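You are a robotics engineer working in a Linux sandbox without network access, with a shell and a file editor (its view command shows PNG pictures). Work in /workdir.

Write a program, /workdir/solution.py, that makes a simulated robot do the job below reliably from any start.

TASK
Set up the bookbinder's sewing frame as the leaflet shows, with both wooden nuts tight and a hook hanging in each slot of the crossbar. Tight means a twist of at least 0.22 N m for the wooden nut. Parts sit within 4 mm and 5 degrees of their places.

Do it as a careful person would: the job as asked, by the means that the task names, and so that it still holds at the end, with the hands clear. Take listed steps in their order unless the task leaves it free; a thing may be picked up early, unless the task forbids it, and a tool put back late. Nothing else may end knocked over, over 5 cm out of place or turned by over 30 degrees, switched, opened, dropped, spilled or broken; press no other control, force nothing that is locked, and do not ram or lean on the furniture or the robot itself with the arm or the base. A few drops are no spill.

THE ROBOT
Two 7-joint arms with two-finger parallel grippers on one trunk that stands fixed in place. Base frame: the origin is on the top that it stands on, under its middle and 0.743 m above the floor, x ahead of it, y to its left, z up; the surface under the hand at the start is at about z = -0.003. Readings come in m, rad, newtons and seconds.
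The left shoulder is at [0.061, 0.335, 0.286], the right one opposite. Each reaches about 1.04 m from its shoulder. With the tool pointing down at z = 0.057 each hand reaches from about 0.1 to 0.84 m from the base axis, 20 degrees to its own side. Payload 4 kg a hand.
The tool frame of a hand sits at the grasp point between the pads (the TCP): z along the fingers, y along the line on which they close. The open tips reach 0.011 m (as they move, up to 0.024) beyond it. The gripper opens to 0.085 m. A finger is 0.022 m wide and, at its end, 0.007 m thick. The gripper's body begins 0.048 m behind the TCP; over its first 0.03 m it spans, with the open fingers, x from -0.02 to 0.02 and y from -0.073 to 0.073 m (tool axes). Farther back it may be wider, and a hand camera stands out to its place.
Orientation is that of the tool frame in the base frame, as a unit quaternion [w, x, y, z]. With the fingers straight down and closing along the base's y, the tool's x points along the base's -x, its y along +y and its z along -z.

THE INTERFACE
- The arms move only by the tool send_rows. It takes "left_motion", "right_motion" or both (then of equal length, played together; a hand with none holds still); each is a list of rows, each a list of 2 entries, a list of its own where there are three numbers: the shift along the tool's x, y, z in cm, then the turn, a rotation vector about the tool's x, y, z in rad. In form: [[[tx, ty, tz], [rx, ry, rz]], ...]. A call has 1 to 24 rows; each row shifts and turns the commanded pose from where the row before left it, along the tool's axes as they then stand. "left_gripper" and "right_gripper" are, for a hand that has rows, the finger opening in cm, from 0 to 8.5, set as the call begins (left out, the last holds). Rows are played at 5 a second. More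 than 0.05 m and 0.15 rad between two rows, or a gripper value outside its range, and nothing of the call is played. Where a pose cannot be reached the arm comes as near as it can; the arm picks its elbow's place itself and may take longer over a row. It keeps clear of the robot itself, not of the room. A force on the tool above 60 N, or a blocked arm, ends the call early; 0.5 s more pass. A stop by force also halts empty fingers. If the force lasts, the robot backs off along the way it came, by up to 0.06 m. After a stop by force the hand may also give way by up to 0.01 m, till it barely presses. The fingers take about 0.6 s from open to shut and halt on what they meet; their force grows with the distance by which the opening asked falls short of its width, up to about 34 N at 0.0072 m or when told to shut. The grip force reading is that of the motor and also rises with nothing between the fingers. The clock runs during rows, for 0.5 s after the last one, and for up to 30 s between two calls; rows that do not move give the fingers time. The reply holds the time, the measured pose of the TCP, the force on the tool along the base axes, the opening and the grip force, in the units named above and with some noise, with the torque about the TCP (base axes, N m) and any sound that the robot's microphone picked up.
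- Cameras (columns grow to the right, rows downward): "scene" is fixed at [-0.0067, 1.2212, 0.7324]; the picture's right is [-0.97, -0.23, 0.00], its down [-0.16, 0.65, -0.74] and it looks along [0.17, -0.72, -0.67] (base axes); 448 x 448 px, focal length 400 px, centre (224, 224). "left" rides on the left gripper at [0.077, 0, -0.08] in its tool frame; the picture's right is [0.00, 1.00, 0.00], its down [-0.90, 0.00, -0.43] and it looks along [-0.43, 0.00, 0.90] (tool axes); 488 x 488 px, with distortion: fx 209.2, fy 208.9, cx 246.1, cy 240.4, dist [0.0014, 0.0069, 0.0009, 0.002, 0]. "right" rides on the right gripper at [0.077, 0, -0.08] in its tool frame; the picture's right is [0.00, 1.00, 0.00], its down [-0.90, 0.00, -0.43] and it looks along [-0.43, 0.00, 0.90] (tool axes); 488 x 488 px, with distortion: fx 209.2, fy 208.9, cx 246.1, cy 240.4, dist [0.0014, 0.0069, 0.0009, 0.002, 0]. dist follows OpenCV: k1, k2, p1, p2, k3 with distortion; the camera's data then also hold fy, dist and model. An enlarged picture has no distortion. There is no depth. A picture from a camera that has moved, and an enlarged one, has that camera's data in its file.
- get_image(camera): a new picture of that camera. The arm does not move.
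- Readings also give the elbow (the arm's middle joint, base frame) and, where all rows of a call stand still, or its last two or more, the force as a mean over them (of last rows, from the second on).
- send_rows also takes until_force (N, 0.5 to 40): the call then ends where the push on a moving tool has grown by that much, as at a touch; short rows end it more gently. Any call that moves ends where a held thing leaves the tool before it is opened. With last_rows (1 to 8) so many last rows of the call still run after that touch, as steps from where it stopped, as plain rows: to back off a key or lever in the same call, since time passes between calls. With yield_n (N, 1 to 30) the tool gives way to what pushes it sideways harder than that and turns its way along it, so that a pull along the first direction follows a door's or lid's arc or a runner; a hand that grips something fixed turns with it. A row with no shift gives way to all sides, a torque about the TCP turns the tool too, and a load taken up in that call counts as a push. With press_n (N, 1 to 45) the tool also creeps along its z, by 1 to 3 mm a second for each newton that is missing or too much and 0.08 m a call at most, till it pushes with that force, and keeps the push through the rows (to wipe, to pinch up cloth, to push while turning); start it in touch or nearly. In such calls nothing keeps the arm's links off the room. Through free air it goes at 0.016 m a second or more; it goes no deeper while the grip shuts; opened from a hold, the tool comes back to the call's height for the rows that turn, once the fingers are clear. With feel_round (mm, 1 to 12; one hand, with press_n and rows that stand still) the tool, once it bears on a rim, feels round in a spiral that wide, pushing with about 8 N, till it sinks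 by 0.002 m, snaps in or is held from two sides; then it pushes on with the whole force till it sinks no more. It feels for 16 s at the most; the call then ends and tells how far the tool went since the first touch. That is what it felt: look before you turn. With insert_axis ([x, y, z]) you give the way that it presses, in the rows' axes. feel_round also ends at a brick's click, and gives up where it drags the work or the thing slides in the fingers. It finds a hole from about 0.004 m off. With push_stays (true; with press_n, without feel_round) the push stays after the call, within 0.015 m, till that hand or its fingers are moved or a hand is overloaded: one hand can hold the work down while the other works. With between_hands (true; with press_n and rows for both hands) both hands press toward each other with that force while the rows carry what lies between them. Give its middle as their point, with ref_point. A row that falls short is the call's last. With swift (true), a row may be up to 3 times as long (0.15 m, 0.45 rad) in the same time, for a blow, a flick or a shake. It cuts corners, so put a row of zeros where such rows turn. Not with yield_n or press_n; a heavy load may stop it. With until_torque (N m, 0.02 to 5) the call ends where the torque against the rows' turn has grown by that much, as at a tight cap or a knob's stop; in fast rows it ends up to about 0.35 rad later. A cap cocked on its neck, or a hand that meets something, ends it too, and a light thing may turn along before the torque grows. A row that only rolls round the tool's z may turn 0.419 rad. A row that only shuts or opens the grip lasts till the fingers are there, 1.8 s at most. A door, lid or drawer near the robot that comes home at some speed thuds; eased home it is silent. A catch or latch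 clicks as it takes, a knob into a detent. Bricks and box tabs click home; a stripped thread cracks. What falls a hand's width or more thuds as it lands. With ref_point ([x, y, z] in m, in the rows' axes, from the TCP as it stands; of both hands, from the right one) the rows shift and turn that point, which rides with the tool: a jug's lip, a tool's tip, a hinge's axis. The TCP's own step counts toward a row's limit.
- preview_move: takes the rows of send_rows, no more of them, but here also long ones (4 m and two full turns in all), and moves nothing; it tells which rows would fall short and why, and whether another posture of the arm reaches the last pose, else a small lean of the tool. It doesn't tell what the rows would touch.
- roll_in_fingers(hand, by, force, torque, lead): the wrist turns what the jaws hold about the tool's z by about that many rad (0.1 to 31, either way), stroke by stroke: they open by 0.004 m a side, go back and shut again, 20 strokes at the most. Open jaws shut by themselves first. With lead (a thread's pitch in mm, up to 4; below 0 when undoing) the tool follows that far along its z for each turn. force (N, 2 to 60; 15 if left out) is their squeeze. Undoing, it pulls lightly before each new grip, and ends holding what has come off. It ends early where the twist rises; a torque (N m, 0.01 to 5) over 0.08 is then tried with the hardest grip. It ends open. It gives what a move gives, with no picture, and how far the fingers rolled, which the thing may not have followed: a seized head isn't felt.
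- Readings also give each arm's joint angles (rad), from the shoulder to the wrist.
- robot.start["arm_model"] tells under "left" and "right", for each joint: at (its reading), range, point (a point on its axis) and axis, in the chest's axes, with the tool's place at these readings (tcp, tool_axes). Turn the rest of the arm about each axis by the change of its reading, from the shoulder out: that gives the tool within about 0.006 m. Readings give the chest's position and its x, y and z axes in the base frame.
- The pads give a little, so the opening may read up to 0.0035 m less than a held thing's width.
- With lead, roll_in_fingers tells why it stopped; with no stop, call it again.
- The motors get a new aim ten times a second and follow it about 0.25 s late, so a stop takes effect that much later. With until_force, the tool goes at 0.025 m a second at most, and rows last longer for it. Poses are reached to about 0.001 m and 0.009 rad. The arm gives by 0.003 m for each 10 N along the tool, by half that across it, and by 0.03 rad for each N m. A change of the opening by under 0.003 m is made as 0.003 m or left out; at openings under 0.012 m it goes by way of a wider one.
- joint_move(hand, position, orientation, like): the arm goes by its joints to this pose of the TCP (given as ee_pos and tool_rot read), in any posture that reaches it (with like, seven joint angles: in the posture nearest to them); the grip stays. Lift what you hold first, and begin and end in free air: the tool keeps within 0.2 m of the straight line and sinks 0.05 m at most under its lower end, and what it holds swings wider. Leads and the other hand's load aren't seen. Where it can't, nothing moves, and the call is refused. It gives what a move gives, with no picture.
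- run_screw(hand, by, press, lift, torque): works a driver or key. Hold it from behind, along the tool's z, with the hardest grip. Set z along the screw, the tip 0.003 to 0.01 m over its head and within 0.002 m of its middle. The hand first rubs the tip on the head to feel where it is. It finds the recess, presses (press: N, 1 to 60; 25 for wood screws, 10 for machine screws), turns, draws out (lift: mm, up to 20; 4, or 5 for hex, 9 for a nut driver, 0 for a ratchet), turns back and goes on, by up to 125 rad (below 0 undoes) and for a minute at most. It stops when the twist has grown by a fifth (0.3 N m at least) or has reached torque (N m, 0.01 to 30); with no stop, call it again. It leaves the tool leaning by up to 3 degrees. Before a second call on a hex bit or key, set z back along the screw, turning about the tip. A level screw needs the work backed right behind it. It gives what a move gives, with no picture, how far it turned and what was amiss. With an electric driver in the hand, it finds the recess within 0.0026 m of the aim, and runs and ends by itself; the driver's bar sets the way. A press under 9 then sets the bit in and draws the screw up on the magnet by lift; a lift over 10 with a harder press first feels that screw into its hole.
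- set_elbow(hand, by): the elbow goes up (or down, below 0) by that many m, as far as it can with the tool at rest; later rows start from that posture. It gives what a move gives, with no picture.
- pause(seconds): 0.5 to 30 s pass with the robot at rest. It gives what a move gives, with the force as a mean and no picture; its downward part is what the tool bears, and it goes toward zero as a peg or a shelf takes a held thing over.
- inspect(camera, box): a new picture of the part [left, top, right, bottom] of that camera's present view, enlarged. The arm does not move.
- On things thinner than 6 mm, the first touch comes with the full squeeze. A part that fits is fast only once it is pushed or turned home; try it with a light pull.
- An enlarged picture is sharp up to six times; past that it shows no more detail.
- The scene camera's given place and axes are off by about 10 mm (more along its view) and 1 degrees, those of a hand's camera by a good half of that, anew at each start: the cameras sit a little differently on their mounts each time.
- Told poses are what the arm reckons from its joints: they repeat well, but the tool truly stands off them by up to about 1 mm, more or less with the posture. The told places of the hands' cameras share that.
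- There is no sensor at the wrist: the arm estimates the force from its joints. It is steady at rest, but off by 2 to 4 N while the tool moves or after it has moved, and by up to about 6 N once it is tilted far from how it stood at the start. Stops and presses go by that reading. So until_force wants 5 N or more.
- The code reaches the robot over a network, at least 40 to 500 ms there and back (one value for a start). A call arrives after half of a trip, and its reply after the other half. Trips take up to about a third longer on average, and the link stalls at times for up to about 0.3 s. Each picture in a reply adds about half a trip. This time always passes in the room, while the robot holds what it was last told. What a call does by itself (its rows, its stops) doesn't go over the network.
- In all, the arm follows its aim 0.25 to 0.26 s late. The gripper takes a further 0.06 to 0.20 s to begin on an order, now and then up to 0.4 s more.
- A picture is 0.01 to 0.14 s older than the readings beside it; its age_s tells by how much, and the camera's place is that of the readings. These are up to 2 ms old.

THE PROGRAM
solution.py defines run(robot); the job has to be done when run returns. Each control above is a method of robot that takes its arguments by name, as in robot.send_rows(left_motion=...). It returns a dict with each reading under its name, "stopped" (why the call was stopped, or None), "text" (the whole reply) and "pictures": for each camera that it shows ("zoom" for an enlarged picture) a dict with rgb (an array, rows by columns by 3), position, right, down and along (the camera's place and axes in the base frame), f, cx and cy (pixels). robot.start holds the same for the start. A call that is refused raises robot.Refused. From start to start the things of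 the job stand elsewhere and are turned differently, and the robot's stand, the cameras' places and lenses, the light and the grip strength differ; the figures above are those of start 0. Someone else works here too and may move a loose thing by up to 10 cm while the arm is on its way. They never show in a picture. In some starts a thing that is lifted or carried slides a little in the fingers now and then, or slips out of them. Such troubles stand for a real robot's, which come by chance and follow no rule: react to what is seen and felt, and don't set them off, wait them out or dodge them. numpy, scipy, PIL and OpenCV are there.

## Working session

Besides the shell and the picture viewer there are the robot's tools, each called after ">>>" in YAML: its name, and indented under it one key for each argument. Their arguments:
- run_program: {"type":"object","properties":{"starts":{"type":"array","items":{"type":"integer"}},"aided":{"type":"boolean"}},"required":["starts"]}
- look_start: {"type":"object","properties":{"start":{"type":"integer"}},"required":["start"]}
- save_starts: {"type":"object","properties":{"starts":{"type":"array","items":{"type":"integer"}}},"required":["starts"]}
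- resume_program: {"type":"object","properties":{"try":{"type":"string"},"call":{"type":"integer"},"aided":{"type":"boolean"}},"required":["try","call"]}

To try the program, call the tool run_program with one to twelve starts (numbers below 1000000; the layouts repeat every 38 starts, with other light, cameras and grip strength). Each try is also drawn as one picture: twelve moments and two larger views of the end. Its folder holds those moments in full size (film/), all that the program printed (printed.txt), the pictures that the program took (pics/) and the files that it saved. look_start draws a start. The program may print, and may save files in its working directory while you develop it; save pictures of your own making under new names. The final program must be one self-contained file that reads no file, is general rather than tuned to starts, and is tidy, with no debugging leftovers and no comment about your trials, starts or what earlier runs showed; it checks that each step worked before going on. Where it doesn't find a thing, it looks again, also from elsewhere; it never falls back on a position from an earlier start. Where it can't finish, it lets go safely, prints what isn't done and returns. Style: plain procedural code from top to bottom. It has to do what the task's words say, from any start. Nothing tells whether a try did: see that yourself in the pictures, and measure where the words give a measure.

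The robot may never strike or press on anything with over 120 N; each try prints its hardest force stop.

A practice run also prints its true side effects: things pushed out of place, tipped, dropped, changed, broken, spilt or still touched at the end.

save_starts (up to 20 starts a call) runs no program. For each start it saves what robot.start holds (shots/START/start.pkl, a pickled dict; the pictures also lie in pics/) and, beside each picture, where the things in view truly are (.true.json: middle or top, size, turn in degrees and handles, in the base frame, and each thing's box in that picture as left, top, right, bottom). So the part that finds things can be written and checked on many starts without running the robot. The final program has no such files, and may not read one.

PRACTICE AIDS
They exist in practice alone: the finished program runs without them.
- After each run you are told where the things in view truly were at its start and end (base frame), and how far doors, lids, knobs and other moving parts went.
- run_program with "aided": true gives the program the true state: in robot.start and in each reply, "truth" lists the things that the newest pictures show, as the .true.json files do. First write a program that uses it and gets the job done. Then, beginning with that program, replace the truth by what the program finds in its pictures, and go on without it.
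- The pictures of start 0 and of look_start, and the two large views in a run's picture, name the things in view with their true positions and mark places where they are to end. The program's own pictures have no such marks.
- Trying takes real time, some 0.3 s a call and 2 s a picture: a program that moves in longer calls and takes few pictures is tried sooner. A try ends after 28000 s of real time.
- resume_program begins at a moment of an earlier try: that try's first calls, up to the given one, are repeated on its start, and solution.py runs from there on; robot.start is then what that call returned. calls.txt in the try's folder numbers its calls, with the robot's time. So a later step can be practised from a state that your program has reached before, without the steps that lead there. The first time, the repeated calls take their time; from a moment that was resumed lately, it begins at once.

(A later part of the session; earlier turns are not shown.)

```bash
cd /workdir; cat src/a_base.py
```

```text
"""Sets up the bookbinder's sewing frame: uprights, crossbar, nuts, hooks.

The hand cameras are calibrated and the table is mapped first. Each part is then found, measured
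from close by, picked up, measured again in the hand, lowered onto its seat by feel and checked.
Lengths are in m and angles in rad; a pose is a 4 x 4 matrix, in the base frame unless said otherwise.
"""
from types import SimpleNamespace

import cv2
import numpy as np
from numpy.linalg import inv, norm
from scipy.ndimage import correlate1d, gaussian_filter1d, maximum_filter1d
from scipy.optimize import least_squares
from scipy.spatial import ConvexHull, cKDTree
from scipy.spatial.transform import Rotation

SIDE = {"left": 1, "right": -1}
OTHER = {"left": "right", "right": "left"}
SHOULDER = {hand: np.array([0.06, 0.33 * side, 0.2858]) for hand, side in SIDE.items()}
UPPER_ARM, FOREARM, WRIST = 0.4208, 0.3144, 0.3095
JOINT_LOW = np.array([-3.05, -2.19, -3.05, 0.2, -3.05, 0.1, -3.05])
JOINT_HIGH = np.array([1.7, 2.19, 3.05, 2.53, 3.05, 2.04, 3.05])
WIDE_OPEN = 0.085
SPARE = 0.016  # how much wider than a part the fingers come down on it
PAD = 0.01  # from the finger tips back to where they hold a part
HOVER = 0.07
SURVEY_HEIGHT = 0.42
VOXEL, CELL = 0.01, 0.002
STILL = [[0, 0, 0], [0, 0, 0]]

job = SimpleNamespace()


class Trouble(Exception):
    """A step did not go as it should."""


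# ---------------------------------------------------------------- poses

def shift(x=0.0, y=0.0, z=0.0):
    offset = np.stack(np.broadcast_arrays(x, y, z), -1)
    pose = np.zeros(offset.shape[:-1] + (4, 4)) + np.eye(4)
    pose[..., :3, 3] = offset
    return pose


def turn(axis, angle):
    i, j = {"x": (1, 2), "y": (2, 0), "z": (0, 1)}[axis]
    pose = np.zeros(np.shape(angle) + (4, 4)) + np.eye(4)
    pose[..., i, i] = pose[..., j, j] = np.cos(angle)
    pose[..., j, i], pose[..., i, j] = np.sin(angle), -np.sin(angle)
    return pose


def motion(step):
    """The pose that shifts by step[:3] and turns by the rotation vector step[3:6]."""
    pose = shift(*step[:3])
    pose[:3, :3] = Rotation.from_rotvec(step[3:6]).as_matrix()
    return pose


def rotation_vector(pose):
    return Rotation.from_matrix(pose[..., :3, :3]).as_rotvec()


def downward(yaw=0.0, tilt=0.0):
    """Fingers down, leaning by tilt toward the camera's side."""
    return turn("z", yaw) @ turn("y", np.pi + tilt)


def nearest(poses, pose):
    return norm(poses - pose, axis=(1, 2)).argmin()


def heading(vector):
    return np.arctan2(vector[1], vector[0])


def apply(pose, points):
    return points @ np.swapaxes(pose[..., :3, :3], -1, -2) + pose[..., None, :3, 3]


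def unit(vectors):
    return vectors / (norm(vectors, axis=-1, keepdims=True) + 1e-12)


def grid(*axes):
    return np.stack(np.meshgrid(*axes, indexing="ij"), -1).reshape(-1, len(axes))


# ---------------------------------------------------------------- the arms' shape

def links(hand, joints):
    """Elbow, wrist and tool pose at these joint angles."""
    side = SIDE[hand]
    a = np.moveaxis(joints * [-side, 1, side, 1, side, 1, side], -1, 0)
    elbow = shift(*SHOULDER[hand]) @ turn("z", a[0]) @ turn("y", a[1]) @ shift(z=UPPER_ARM)
    wrist = elbow @ turn("z", a[2]) @ turn("y", a[3]) @ shift(z=FOREARM)
    tool = wrist @ turn("z", a[4]) @ turn("y", a[5]) @ turn("z", a[6] + np.pi) @ shift(z=WRIST)
    return elbow[..., :3, 3], wrist[..., :3, 3], tool


def posture(hand, tool):
    """Joint angles for a tool pose with the elbow up; out of reach gives a straight elbow."""
    wrist = tool[..., :3, 3] - WRIST * tool[..., :3, 2] - SHOULDER[hand]
    span = norm(wrist, axis=-1)
    azimuth = np.arctan2(wrist[..., 1], wrist[..., 0])
    bend = np.arccos(np.clip((span**2 - UPPER_ARM**2 - FOREARM**2) / (2 * UPPER_ARM * FOREARM), -1, 1))
    lean = np.arccos(wrist[..., 2] / span) - np.arctan2(FOREARM * np.sin(bend), UPPER_ARM + FOREARM * np.cos(bend))
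    rest = turn("y", -lean - bend) @ turn("z", -azimuth) @ tool @ turn("z", np.pi)
    joints = np.stack([-azimuth, lean, 0 * lean, bend, np.arctan2(rest[..., 1, 2], rest[..., 0, 2]),
                       np.arccos(np.clip(rest[..., 2, 2], -1, 1)), np.arctan2(rest[..., 2, 1], -rest[..., 2, 0])], -1)
    side = SIDE[hand]
    return joints * [side, 1, 1, 1, side, 1, side]


def station(hand, azimuth, radius, height, roll, tilt=0.0):
    """A tool pose in polar terms about the arm's base; azimuth and roll count toward the arm's own side."""
    side = SIDE[hand]
    return (shift(*SHOULDER[hand][:2]) @ turn("z", side * azimuth) @ shift(radius, 0, height)
            @ downward(np.pi + side * roll, tilt))


def polar(hand, tool):
    x, y = tool[:2, 3] - SHOULDER[hand][:2]
    return SIDE[hand] * np.arctan2(y, x), np.hypot(x, y)


def tip_length(opening):
    """How far the finger tips reach beyond the TCP."""
    return np.interp(opening, [0, 0.04, 0.06, WIDE_OPEN], [0.024, 0.0225, 0.019, 0.011])


def finger_balls(opening):
    """Balls (x, y, z, radius) that fill the fingers and the palm, in the tool frame."""
    half, tip = opening / 2, tip_length(opening)
    finger = np.array([[0, half + 0.005, tip - 0.009, 0.011], [0, half + 0.008, tip - 0.026, 0.014],
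                       [0, half + 0.012, tip - 0.047, 0.019], [0, 0.038 + 0.3 * half, -0.06, 0.022],
                       [0, 0.033, -0.082, 0.027]])
    return np.vstack([finger, finger * [1, -1, 1, 1], [0, 0, -0.077, 0.029]])


CAMERA = shift(0.077, 0, -0.08)
HAND_BALLS = np.array([[0.083, 0, -0.092, 0.026], [0.05, 0, -0.105, 0.026], [-0.046, 0, -0.105, 0.028],
                       [0.058, 0.025, -0.155, 0.028], [0.058, -0.025, -0.155, 0.028], [0, 0, -0.11, 0.042],
                       [0, 0, -0.16, 0.046], [0, 0, -0.21, 0.046], [0, 0, -0.26, 0.046], [0, 0, -0.31, 0.058]])
TRUNK_BALLS = np.array([[*SHOULDER[hand][:2], z, 0.05] for hand in SIDE for z in (0.03, 0.08, 0.13, 0.18, 0.23)]
                       + [[*SHOULDER[hand], 0.065] for hand in SIDE]
                       + [[0, 0, 0.02, 0.055], [0.05, 0, 0.1, 0.035], [-0.05, 0, 0.1, 0.035]]
                       + [[0, 0, z, 0.035] for z in np.arange(0.1, 1.0, 0.05)])


def moved(pose, balls):
    centres = apply(pose, balls[:, :3])
    return np.concatenate([centres, np.broadcast_to(balls[:, 3:], centres.shape[:-1] + (1,))], -1)


def arm_balls(hand, joints, opening, load=np.zeros((0, 4))):
    """Balls that fill the hand, its load (given in the tool frame) and the arm."""
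    elbow, wrist, tool = links(hand, joints)
    centres = np.stack([SHOULDER[hand] + (elbow - SHOULDER[hand]) * t for t in (0.4, 0.6, 0.8, 1.0)]
                       + [elbow + (wrist - elbow) * t for t in (0.25, 0.5, 0.75)], -2)
    arm = np.concatenate([centres, np.full(centres.shape[:-1] + (1,), 0.055)], -1)
    return np.concatenate([moved(tool, np.vstack([finger_balls(opening), HAND_BALLS, load])), arm], -2)


# ---------------------------------------------------------------- moving

def joints_now(hand):
    return np.array(job.reading[hand + "_joint angles"])


def tool_now(hand):
    w, x, y, z = job.reading[hand + "_tool_rot"]
    return motion([*job.reading[hand + "_ee_pos"], *Rotation.from_quat([x, y, z, w]).as_rotvec()])


def opening_now(hand):
    return float(np.clip(job.reading[hand + "_grip_width"], 0, WIDE_OPEN))


def note_move(hand, reading):
    """Takes in the reply to a move and checks that a held part is still there; tells whether the move ended early."""
    job.reading, part = reading, job.held[hand]
    if reading["stopped"]:
        job.aim[hand] = tool_now(hand)
    if part:
        part.pose = tool_now(hand) @ part.in_hand
        if opening_now(hand) < part.width / 2:
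            lose(part)
            raise Trouble(f"the {part.kind} slipped out of the fingers")
    return bool(reading["stopped"])


def play(hand, rows, **options):
    return note_move(hand, job.robot.send_rows(**{hand + "_motion": rows}, **options))


def follow(hand, poses, **options):
    """Moves the tool through these poses, a row each; tells whether it was stopped on the way."""
    steps = inv([job.aim[hand], *poses[:-1]]) @ poses
    rows = np.stack([100 * steps[:, :3, 3], rotation_vector(steps)], 1).tolist()
    job.aim[hand] = poses[-1]
    return any(play(hand, rows[k:k + 24], **options) for k in range(0, len(rows), 24))


def slide(hand, goal, step=0.025, **options):
    """Moves the tool straight to goal; tells whether it was stopped on the way."""
    start = job.aim[hand]
    way, spin = goal[:3, 3] - start[:3, 3], rotation_vector(inv(start) @ goal)
    shares = np.linspace(0, 1, int(max(norm(way) / step, norm(spin) / 0.12)) + 2)[1:]
    return follow(hand, [shift(*way * share) @ start @ motion([0, 0, 0, *spin * share]) for share in shares], **options)


def set_grip(hand, opening):
    play(hand, [STILL], **{hand + "_gripper": 100 * min(opening, WIDE_OPEN)})


def dead_end(hand, joints, why):
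    """Notes a posture that the arm could not get to, so that later plans shun it."""
    job.dead_ends[hand].append(joints)
    return Trouble(f"the {hand} arm {why}")


def swing(hand, joints, splits=3):
    """Moves by the joints into this posture; a move that the arm refuses is made in halves."""
    goal = links(hand, joints)[2]
    x, y, z, w = Rotation.from_matrix(goal[:3, :3]).as_quat()
    try:
        reading = job.robot.joint_move(hand=hand, position=goal[:3, 3].tolist(), orientation=[w, x, y, z], like=joints.tolist())
    except job.robot.Refused as refusal:
        if not splits:
            raise dead_end(hand, joints, f"refused a move: {refusal}")
        for part_way in (posture(hand, job.aim[hand]) + joints) / 2, joints:
            swing(hand, part_way, splits - 1)
        return
    job.aim[hand] = goal
    if note_move(hand, reading):
        raise dead_end(hand, joints_now(hand), f"was stopped: {reading['stopped']}")


def crowding(hand, joints, opening, margin, load=np.zeros((0, 4)), skip=(), both_arms=True, near_miss=0):
    """A cost for coming within margin of anything, near a joint's limit or near a dead end; infinite at a touch."""
    slack = np.minimum(joints - JOINT_LOW, JOINT_HIGH - joints)
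    cost = np.where(slack.min(-1) > 0, (np.maximum(1 - slack / 0.25, 0) ** 2).sum(-1), np.inf)
    cost += sum(20 * np.exp(-4 * ((joints - shunned) ** 2).sum(-1)) for shunned in job.dead_ends[hand])
    possible = np.isfinite(cost)
    balls = arm_balls(hand, joints[possible], opening, load)
    centres, radii = balls[..., :3], balls[..., 3]
    others = [TRUNK_BALLS] + [part_balls(part) for part in job.parts if not any(part is other for other in skip)]
    if both_arms:
        others.append(arm_balls(OTHER[hand], joints_now(OTHER[hand]), opening_now(OTHER[hand])))
    distance = job.obstacles.query(centres, distance_upper_bound=margin + 0.06)[0] + VOXEL / 2
    for group in others:
        for radius in np.unique(group[:, 3]):
            tree = cKDTree(group[group[:, 3] == radius, :3])
            distance = np.minimum(distance, tree.query(centres, distance_upper_bound=margin + 0.13)[0] - radius)
    walls = -(centres[..., :2] @ job.room[:, :2].T + job.room[:, 2]).max(-1) - radii
    fittings = np.maximum(walls - 0.09 * (centres[..., 2] > 0.22), walls / 9)  # a window frame may stand out from a wall
    gaps = np.min([distance - radii, walls, fittings, centres[..., 2] - job.table + 0.004 - radii], 0)
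    closeness = np.maximum(1 - gaps / margin, 0) ** 3 + near_miss * np.maximum(1 - gaps / 0.03, 0) ** 3
    cost[possible] += np.where(gaps.min(-1) > -0.004, closeness.sum(-1), np.inf)
    return cost


def crowding_aloft(hand, joints, margin, both_arms=True):
    """The crowding of the hand as it is now, with its load, where it has no business near anything."""
    return crowding(hand, joints, opening_now(hand), margin, load_balls(hand), [job.held[hand]], both_arms, near_miss=30)


def find_way(hand, goal):
    """Postures to pass on the way to goal, at most two, and the goal's own; None if no way is free."""
    def exits(tool):
        azimuth, radius = polar(hand, tool)
        outward = turn("z", SIDE[hand] * azimuth)[:3, 0]
        steps = [outward * (r - radius) + [0, 0, z - tool[2, 3]]
                 for r in (radius, 0.28, 0.42, 0.55) for z in (tool[2, 3], tool[2, 3] + 0.07, 0.33, 0.42, 0.5)]
        return posture(hand, shift(*np.transpose(steps + [-0.12 * tool[:3, 2]])) @ tool)

    def leg_cost(first, last):
        first, last = np.broadcast_arrays(first, last)
        path = first[..., None, :] + (last - first)[..., None, :] * np.linspace(0.04, 1, 25)[:, None]
        length = norm(np.diff(links(hand, path)[2][..., :3, 3], axis=-2), axis=-1).sum(-1)
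        crowd = crowding_aloft(hand, path, 0.09).mean(-1)
        return np.where(np.abs(last - first).max(-1) < 1e-6, 0, 0.2 + length + 8 * crowd * (length + 0.05))

    starts, ends = exits(job.aim[hand]), exits(goal)
    cost = leg_cost(starts[0], starts)[:, None] + leg_cost(ends, ends[0])
    for start, row in zip(starts, cost):
        row[np.isfinite(row)] += leg_cost(start, ends[np.isfinite(row)])
    i, j = np.unravel_index(cost.argmin(), cost.shape)
    return [starts[0], starts[i], ends[j], ends[0]] if np.isfinite(cost[i, j]) else None


def travel(hand, goal):
    job.parked[hand] = False
    way = find_way(hand, goal)
    if way is None:
        raise dead_end(hand, posture(hand, goal), "finds no free way")
    for first, last in zip(way, way[1:]):
        change = np.abs(last - first)
        if change.max() > 1e-6:
            for joints in np.linspace(first, last, 2 + int(change[:6].max() / 1.1))[1:]:
                swing(hand, joints)


def park(hand):
    """Takes the arm high up and as far to its own side as the room allows."""
    if job.parked[hand]:
        return
    options = grid(np.arange(-0.3, 1.7, 0.15), [0.3, 0.45])
    poses = station(hand, *options.T, SURVEY_HEIGHT, np.clip(-joints_now(hand)[6], -2.4, 2.4))
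    cost = crowding_aloft(hand, posture(hand, poses), 0.09) - options @ [1, 1]
    if norm(poses[cost.argmin(), :3, 3] - job.aim[hand][:3, 3]) > 0.1:
        travel(hand, poses[cost.argmin()])
    job.parked[hand] = True


def load_balls(hand):
    part = job.held[hand]
    return np.zeros((0, 4)) if part is None else moved(part.in_hand @ inv(part.pose), part_balls(part))


def hand_with(part):
    return next((hand for hand in SIDE if job.held[hand] is part), None)
```

```bash
cd /workdir; cat src/e_plan.py src/c_parts.py
```

```text
# ---------------------------------------------------------------- planning a move

WIDTH = {"crossbar": 0.034, "nut": 0.04, "hook": 0.02}
ENTRY = {"upright": TENON, "crossbar": UPRIGHT_HEIGHT - SHOULDER_HEIGHT, "nut": 0.0155, "hook": 0.052}
PROUD = {"upright": 0.0, "crossbar": 0.0, "nut": 0.0115, "hook": 0.005}  # how far over its seat a part may be let go
SYMMETRY = {"upright": 4, "crossbar": 2, "nut": 32, "hook": 1}
HELD_AT = {"upright": (0.135, 0.1, 0.06), "nut": (0.016,), "hook": (0.012,)}  # where on its axis a lying part is gripped
# The best tilt of the hand at a seat, and the greatest at which its camera sees the part go in.
TILTS = {"upright": (-0.45, -0.1), "crossbar": (0.0, 0.8), "nut": (0.0, 0.93), "hook": (0.0, 0.2)}
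KNOB_FLATS = (np.arange(16) + 0.5) * np.pi / 8
TURN_STEP = np.pi / 24


def tilt_of(tools):
    return np.arctan2(tools[..., 2, 0], -tools[..., 2, 2])


def grip_width(kind, pose):
    return job.scale * WIDTH.get(kind, 0.014 if stands(pose) else 0.024)


def tool_over(place, width, yaw, tilt):
    """The tool pose that holds something of this width with the finger tips just clear of the place under it."""
    height = 0.003 + PAD * np.cos(tilt) + 0.011 * np.abs(np.sin(tilt))
    return shift(*place.T) @ shift(z=height) @ downward(yaw, tilt) @ shift(z=PAD - tip_length(width))


def holds_on(kind, pose):
    """Where a part can be gripped: places on its x and z axes, how far the tips may go below that, and their yaw."""
    if kind == "crossbar":
        return grid([0, -0.03, 0.03, -0.06, 0.06], [0], [0], [0, np.pi])
    if lies(pose):
        by_the_faces = grid([0], [MIDDLE[kind]], [0], [] if kind == "upright" else [-np.pi / 2, np.pi / 2])
        return np.vstack([grid([0], HELD_AT[kind], [RADIUS[kind]], [0, np.pi]), by_the_faces])
    lowest = SHOULDER_HEIGHT if kind == "upright" else 0 if stands(pose) else 2 * MIDDLE[kind]
    return grid([0], [lowest], [0], KNOB_FLATS if kind == "hook" else np.arange(16) * np.pi / 8)


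def grasps(kind, pose):
    """Tool poses that take a part as it rests, and a cost for each."""
    x, z, below, yaws, tilts = np.array([[*hold, tilt] for hold in holds_on(kind, pose) for tilt in np.arange(-6, 7) * 0.15]).T
    places = apply(pose, np.c_[x, 0 * x, z] * job.scale) - np.outer(below * job.scale, [0, 0, 1])
    tools = tool_over(places, grip_width(kind, pose), heading(pose[:3, 2 * lies(pose)]) + yaws, tilts)
    costs = 30 * np.hypot(x, z - z[0])
    if lies(pose):
        costs += 2 * np.sin(yaws) ** 2
    elif kind == "hook":  # its bow shows best at an angle
        costs += 4 * np.cos(yaws) ** 8 + np.sin(yaws) ** 8
    room = cKDTree(apply(pose, BALLS[kind][:, :3] * job.scale)).query(apply(tools, HAND_BALLS[:, :3]))[0] - HAND_BALLS[:, 3]
    return tools, np.where(room.min(1) > 0.015, costs, np.inf)


def drawn_back(tools, kind, pose, by=HOVER):
    """Grasps drawn back from a part: straight up from a standing upright or a hanging hook, else along the fingers."""
    return shift(z=by) @ tools if kind in ("upright", "hook") and stands(pose) else tools @ shift(z=-by)


def reach_cost(hand, hovers, tools, width, part):
    """What it costs to go from hovers to these tool poses with the fingers open."""
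    joints = posture(hand, np.stack([hovers, tools]))
    cost = crowding(hand, joints, width + SPARE, 0.04, skip=[part], both_arms=False).sum(0)
    return np.where(np.abs(joints[0] - joints[1]).max(-1) < 1.0, cost, np.inf)


def place_cost(hand, tools, width, part, seat, ease=0.0):
    """What it costs to come down to these tool poses with a part; ease widens the limits that a plan has to keep."""
    cost, tilts = np.full(tools.shape[:-2], np.inf), tilt_of(tools)
    best, most = TILTS[part.kind] if stands(seat.pose) else (0.0, 0.93)
    fair = (tilts > -0.93 - ease) & (tilts < most + ease) & (np.abs(tools[..., 2, 1]) < 0.11 + ease)
    hovers = shift(z=HOVER + seat.entry - 0.1 * ease) @ tools[fair]
    cost[fair] = reach_cost(hand, hovers, tools[fair], width, part) + 3 * np.abs(tilts[fair] - best)
    return cost


def carrying_costs(part, seat):
    """The cost of taking a held part to each of a seat's goals."""
    return place_cost(hand_with(part), goals_of(seat) @ inv(part.in_hand), part.width, part, seat, ease=0.2)


def plan_move(part, pose, seat):
    """The cheapest way to take a part from pose to a seat: its cost, the hand and the grasp."""
    picks, costs = grasps(part.kind, pose)
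    width, options = grip_width(part.kind, pose), []
    for tried in part.tried:
        costs = costs + 2 * np.exp(-norm(picks - tried, axis=(1, 2)) ** 2)
    for hand in SIDE:
        hovers = drawn_back(picks, part.kind, pose)
        effort = 0.1 * np.minimum(norm(posture(hand, hovers) - joints_now(hand), axis=-1), 3)
        total = costs + effort + reach_cost(hand, hovers, picks, width, part)
        fair = np.isfinite(total)
        holds = inv(pose) @ picks[fair]
        total[fair] += place_cost(hand, goals_of(seat)[:, None] @ holds, width, part, seat).min(0)
        if part.kind == "hook" and stands(pose):  # which way its bow opens shows only once it is lifted
            total[fair] += np.minimum(place_cost(hand, goals_of(seat)[0] @ turn("z", np.pi) @ holds, width, part, seat), 50)
        options.append((total.min(), hand, picks[total.argmin()]))
    return min(options, key=lambda option: option[0])


def goals_of(seat):
    """The poses in which a part fills this seat."""
    return (np.eye(4) if seat.base is None else seat.base.pose) @ seat.pose @ turns(seat.symmetry)


def new_seat(kind, base, pose):
    """A place for a part, relative to the part that it is built on; without one, a spare place on the table."""
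    if base is None:
        return SimpleNamespace(kind=kind, base=None, pose=pose, symmetry=32 if lies(pose) else 1, entry=0.01, proud=0.01)
    return SimpleNamespace(kind=kind, base=base, pose=pose, symmetry=SYMMETRY[kind], entry=ENTRY[kind] * job.scale,
                           proud=PROUD[kind] * job.scale)


def seat_for(part, seat):
    """A fallen hook is gripped from the side; it is hung either way round, and turned afterwards."""
    return SimpleNamespace(**{**vars(seat), "symmetry": 2}) if part.kind == "hook" and part.fallen else seat


def plan_for(part, seat):
    """The cost of taking a part to a seat, from where it rests or as it is held."""
    return carrying_costs(part, seat).min() if hand_with(part) else plan_move(part, part.pose, seat)[0]


def spare_seats(part):
    """Free places on the table where the part can be set down."""
    random, rests = job.random, [shift()] * (part.kind != "hook")
    if part.kind != "crossbar":
        rests.append(sized(shift(-MIDDLE[part.kind], 0, RADIUS[part.kind]) @ LYING @ turn("z", np.pi / 2)))
    spots = shift(*random.choice(job.ground.data, 3000).T, job.table) @ turn("z", random.uniform(0, 2 * np.pi, 3000))
    poses = spots @ random.choice(rests, 3000)
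    centres = apply(poses, BALLS[part.kind][:, :3] * job.scale)[..., :2]
    things = np.vstack([TRUNK_BALLS] + [part_balls(other) for other in job.parts if other is not part])
    free = ((cKDTree(np.vstack([things[:, :2], job.obstacles.data[:, :2]])).query(centres)[0].min(1) > 0.06)
            & (job.ground.query(centres[:, :, None] + circle(0.05, 6))[0].max((1, 2)) < 0.015))
    return [new_seat(part.kind, None, pose) for pose in poses[free][:120]]


def spare_seat(part, seat):
    """A place on the table where the part can be set down to be gripped in a way that reaches the seat."""
    spares = spare_seats(part)
    costs = [plan_for(part, spare) + min(plan_move(part, spare.pose, seat)[0], 100) + 4 * norm((spare.pose - part.pose)[:2, 3])
             for spare in spares]
    if np.isinf(min(costs, default=np.inf)):
        raise Trouble(f"no grasp takes the {part.kind} to its place")
    return spares[np.argmin(costs)]


def plan_turning(part):
    """The hand and the tool poses, TURN_STEP apart, of a long and free clockwise stroke from flat to flat of a part."""
    width, options = grip_width(part.kind, part.pose), []
    place = np.r_[part.pose[:2, 3], goals_of(part.seat)[0, 2, 3] + 0.3 * MIDDLE[part.kind]]  # the tips sweep over the crossbar
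    yaws = heading(part.pose[:3, 0]) + KNOB_FLATS[0] - TURN_STEP * np.arange(92)
    for hand in SIDE:
        for tilt in np.arange(-4, 5) * 0.15:
            tools = tool_over(place, width, yaws, tilt + 0 * yaws)
            jumps = np.abs(np.diff(posture(hand, tools), axis=0)).max(-1) > 0.4
            costs = np.where(jumps, np.inf, reach_cost(hand, shift(z=HOVER) @ tools[:-1], tools[:-1], width, part))
            for count in (40, 31, 25, 16, 7):
                worst = np.lib.stride_tricks.sliding_window_view(costs, count)[::3].max(1)
                options.append((worst.min() + 10 * abs(tilt) + 60 / count, hand, tools[3 * worst.argmin():][:count]))
    cost, hand, stroke = min(options, key=lambda option: option[0])
    if np.isinf(cost):
        raise Trouble(f"no hand can turn the {part.kind}")
    return hand, stroke


# ---------------------------------------------------------------- the parts' shapes, at their nominal size

def line(start, end, radius=0.0):
    """Edge points (position, direction, radius); with a radius, the edge is one flank of a rod."""
    start, way = np.array(start, float), np.subtract(end, start)
    count = int(np.clip(norm(way) / 0.003, 3, 8) + norm(way) / 0.02)
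    spots = start + way * np.linspace(0.12, 0.88, count)[:, None]
    return np.c_[spots, np.tile([*unit(way), radius], (count, 1))]


def rod(radius, bottom, top):
    return np.vstack([line((0, 0, bottom), (0, 0, top), side * radius) for side in (1, -1)])


def ring(radius, z, x=0.0, count=24):
    axes = turn("z", np.arange(count) * 2 * np.pi / count)
    return np.c_[radius * axes[:, :3, 0] + [x, 0, z], axes[:, :3, 1], np.zeros(count)]


def oblong(half_x, half_y, z, x=0.0, y=0.0):
    corners = [(x + i * half_x, y + j * half_y, z) for i, j in ((1, 1), (-1, 1), (-1, -1), (1, -1))]
    return np.vstack([line(corners[k - 1], corners[k]) for k in range(4)])


POST_X, SLOT_X = (-0.135, 0.135), (-0.063, 0.0, 0.063)
PITCH = 0.002
BED_HEIGHT, TENON, SHOULDER_HEIGHT, UPRIGHT_HEIGHT, BAR_HEIGHT, STAND_HEIGHT = 0.034, 0.026, 0.177, 0.213, 0.02, 0.075

# Origins: the middle of the bed's slot, on its top; the underside of a hook's knob; else the middle of the underside.
EDGES = {
    "bed": np.vstack([oblong(0.1695, 0.0945, -0.0015, y=-0.049), oblong(0.104, 0.0037, -0.001)]
                     + [oblong(0.0102, 0.0102, -0.0012, x) for x in POST_X]),
    "upright": np.vstack([rod(0.012, 0.04, 0.164), rod(0.007, 0.178, 0.2), ring(0.017, TENON), ring(0.017, 0.034),
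                          ring(0.016, 0.17), ring(0.016, SHOULDER_HEIGHT), ring(0.007, SHOULDER_HEIGHT, count=12),
                          ring(0.004, UPRIGHT_HEIGHT, count=12)]),
    "tenon": np.vstack([oblong(0.0101, 0.0101, 0.001)]
                       + [line((x, y, 0), (x, y, 0.02)) for x, y in grid([-0.0101, 0.0101], [-0.0101, 0.0101])]),
    "crossbar": np.vstack([oblong(0.16, 0.0169, BAR_HEIGHT - 0.0015)] + [ring(0.0076, BAR_HEIGHT, x) for x in POST_X]
                          + [oblong(0.0118, 0.0028, BAR_HEIGHT - 0.0012, x) for x in SLOT_X]),
    "chamfers": np.vstack([oblong(0.0132, 0.0042, BAR_HEIGHT, x) for x in SLOT_X]),
    "nut": np.vstack([ring(0.0072, 0), ring(0.0198, 0.0008), rod(0.0198, 0, 0.018), ring(0.0198, 0.0172),
                      ring(0.018, 0.0185), ring(0.0156, 0.0222)]),
    "hook": np.vstack([ring(0.009, 0), ring(0.008, 0.015), rod(0.0095, 0, 0.014)]),
    "rail": np.vstack([line((-0.035, y, -0.0005), (0.035, y, -0.0005)) for y in (-0.0158, 0.0158)]),
    "shank": rod(0.0016, -0.031, 0),
}
# The middle line of a hook's wire, from the shank round the bow, which opens toward -x.
WIRE = np.vstack([[0, 0, -0.02], [0, 0, -0.0326], 0.00745 * turn("y", np.linspace(-0.85, 3.38, 12))[:, :3, 0] + [0, 0, -0.0434]])
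WIRE_THICKNESS = 0.0032
RAIL = grid(np.linspace(-0.03, 0.03, 7), [-0.01, 0, 0.01], [-0.008])  # the stand's rail under a hook
# Solid pieces on a part's z axis: bottom, top, half length, half width (0 for a round piece).
SOLIDS = {
    "bed": [],
    "upright": [(0.001, TENON, 0.0101, 0.0101), (TENON, 0.034, 0.017, 0), (0.034, 0.17, 0.012, 0),
                (0.17, SHOULDER_HEIGHT, 0.016, 0), (SHOULDER_HEIGHT, 0.21, 0.007, 0), (0.21, UPRIGHT_HEIGHT, 0.004, 0)],
    "crossbar": [(0, BAR_HEIGHT - 0.0015, 0.16, 0.017)],
    "nut": [(0, 0.0175, 0.0198, 0), (0.0175, 0.0222, 0.0156, 0)],
    "hook": [(0, 0.0135, 0.009, 0), (0.0135, 0.015, 0.008, 0)],
}
BALLS = {
    "bed": np.zeros((0, 4)),
    "upright": np.array([[0, 0, z, 0.016] for z in np.linspace(0.016, 0.176, 9)] + [[0, 0, 0.204, 0.009]]),
    "crossbar": np.array([[x, 0, 0.005, 0.018] for x in np.linspace(-0.145, 0.145, 15)]),
    "nut": np.array([[0, 0, 0.01, 0.02]]),
    "hook": np.array([[0, 0, z, 0.011] for z in (0.007, -0.018, -0.042)]),
}
MIDDLE = {"upright": 0.106, "crossbar": 0.01, "nut": 0.011, "hook": 0.007}  # of a part's bulk, on its z axis
RADIUS = {"upright": 0.0165, "nut": 0.0198, "hook": 0.0095}


def sized(pose):
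    """A pose that is given at the nominal size, at the size of this kit."""
    return pose * [1, 1, 1, 0] + shift(*np.moveaxis(pose[..., :3, 3] * job.scale, -1, 0)) * [0, 0, 0, 1]


def stands(pose):
    return pose[..., 2, 2] > 0.7


def lies(pose):
    return abs(pose[2, 2]) <= 0.7


def new_part(kind, pose):
    return SimpleNamespace(kind=kind, pose=pose, in_hand=None, width=None, seat=None, done=False, fallen=False, tried=[], setbacks=0)


def middle_of(part):
    return (part.pose @ shift(z=MIDDLE[part.kind] * job.scale))[:3, 3]


def part_balls(part):
    return moved(part.pose, BALLS[part.kind] * job.scale)


def hides(kind, pose, eye, points, slack):
    """Which of points a part, grown by slack, hides from eye."""
    start = apply(inv(pose), points) / job.scale
    way = apply(inv(pose), eye[None]) / job.scale - start + 1e-9
    hidden = np.zeros(len(points), bool)
    for bottom, top, length, width in SOLIDS[kind]:
        box = np.array([[-length, -(width or length), bottom], [length, width or length, top]]) + [[-slack], [slack]]
        shares = (box[:, None] - start) / way
        enter, leave = np.maximum(shares.min(0).max(-1), 0), np.minimum(shares.max(0).min(-1), 1)
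        nearest = np.clip(-(start * way)[:, :2].sum(1) / (way[:, :2] ** 2).sum(1), enter, leave)
        hidden |= (enter < leave) & ((width > 0) | (norm((start + way * nearest[:, None])[:, :2], axis=1) < length + slack))
    return hidden


# ---------------------------------------------------------------- measuring a part

OFFSETS = np.linspace(-2, 2, 65)
SLOPE = cv2.getGaussianKernel(13, 2)[:, 0] * np.arange(-6, 7) / 0.8
FAINT = 0.01  # the squared step in log colour at which an edge counts half
STIFFNESS = 0.02
STARTS = 100


def outline(picture, pose, edges):
    """Where edges lie as seen from a picture: points, their directions, the ways across them and a pixel's size."""
    centres = apply(pose, edges[:, :3] * job.scale)
    along = edges[:, 3:6] @ np.swapaxes(pose[..., :3, :3], -1, -2)
    sight = centres - picture.pose[:3, 3]
    across = unit(np.cross(along, sight))
    pixel = np.abs(sight @ picture.pose[:3, 2])[..., None] / picture.focal[0]
    return centres + across * edges[:, 6:] * job.scale, along, across, pixel


def in_sight(picture, part, points):
    pixels, in_gap = project(picture, points), np.abs(apply(inv(picture.tool), points)[:, 1]) < picture.opening / 2
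    free = np.where(in_gap, sample(picture.past_palm, pixels), sample(picture.free, pixels)) > 0
    for other in job.parts:
        if other is not part and not (part.seat and other is part.seat.base):
            pose = picture.tool @ other.in_hand if other is job.held[picture.hand] else other.pose
            free &= ~hides(other.kind, pose, picture.pose[:3, 3], points, 0.001)
    return free & ~hides(part.kind, part.pose, picture.pose[:3, 3], points, -0.0003)


def edge_profiles(part, pictures, edges, reach, axes):
    """The contrast along a line across each edge point, and how far each way of moving the part moves the point on it."""
    strengths, rates = [np.zeros((0, len(OFFSETS)))], [np.zeros((0, 8))]
    for picture in pictures:
        seen = in_sight(picture, part, outline(picture, part.pose, edges)[0])
        points, along, across, pixel = outline(picture, part.pose, edges[seen])
        width = np.maximum(reach, 2.5 * pixel)
        patch = (points[:, None, None] + (across * width)[:, None, None] * OFFSETS[:, None, None]
                 + (along * np.maximum(pixel, 0.0003))[:, None, None] * np.arange(-2, 3)[:, None])
        profiles = log_colours(picture, project(picture, patch)).mean(2)
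        strengths.append((correlate1d(profiles, SLOPE, axis=1, mode="nearest") ** 2).sum(-1))
        arms = points - part.pose[:3, 3]
        rates.append(np.c_[across @ axes[:3, :3], np.cross(points - axes[:3, 3], across) @ axes[:3, :3],
                           np.cross(arms, across) @ part.pose[:3, 2], (arms * across).sum(1)] / width)
    return np.vstack(strengths), np.vstack(rates)


def fit(part, pictures, leeway, reaches, names, axes=None):
    """Moves a part until its edges lie on those in the pictures; returns the share of them that is there.

    leeway holds how far it may be off: three shifts and three turns along axes (by default the base frame's, set
    at the part), a turn about its own axis, and its size. The edges with these names are sought within each of
    reaches in turn.
    """
    axes = shift(*part.pose[:3, 3]) if axes is None else axes
    edges, random, travelled = np.vstack([EDGES[name] for name in names]), np.random.default_rng(0), np.zeros(8)
    for reach in reaches:
        strength, rate = edge_profiles(part, pictures, edges, reach, axes)
        if len(rate) < 12:
            return 0.0
        rate, stiffness = rate * leeway, STIFFNESS * len(rate)
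        crests = strength / (strength + FAINT) * (strength == maximum_filter1d(strength, 3))
        steps = random.normal(size=(STARTS, 8)) * np.linspace(0, 1.5 * reach / reaches[0], STARTS)[:, None]
        for blur in np.geomspace(0.35, 0.12, 8):
            bell = np.exp(-0.5 * ((OFFSETS[:, None] - OFFSETS) / blur) ** 2)
            cells = np.arange(len(rate)), np.clip(np.round(16 * steps @ rate.T + 32), 0, 64).astype(int)
            weights, pulls = (crests @ bell)[cells], (crests * OFFSETS @ bell)[cells]
            normal = np.tensordot(weights, rate[:, :, None] * rate[:, None], 1) + np.eye(8) * stiffness * blur**2
            steps = np.linalg.solve(normal, (pulls @ rate - travelled * stiffness * blur**2)[..., None])[..., 0]
        step = steps[(weights.sum(1) - stiffness / 2 * ((travelled + steps) ** 2).sum(1)).argmax()]
        travelled += step
        part.pose = axes @ motion(step * leeway) @ inv(axes) @ part.pose @ turn("z", step[6] * leeway[6])
        job.scale *= 1 + step[7] * leeway[7]
    near = np.abs(OFFSETS - (rate @ step)[:, None]) < 0.3
    return ((strength * near).max(1) > 0.4 * (strength.max(1) + 0.002)).sum() / max(len(rate), 60)
```

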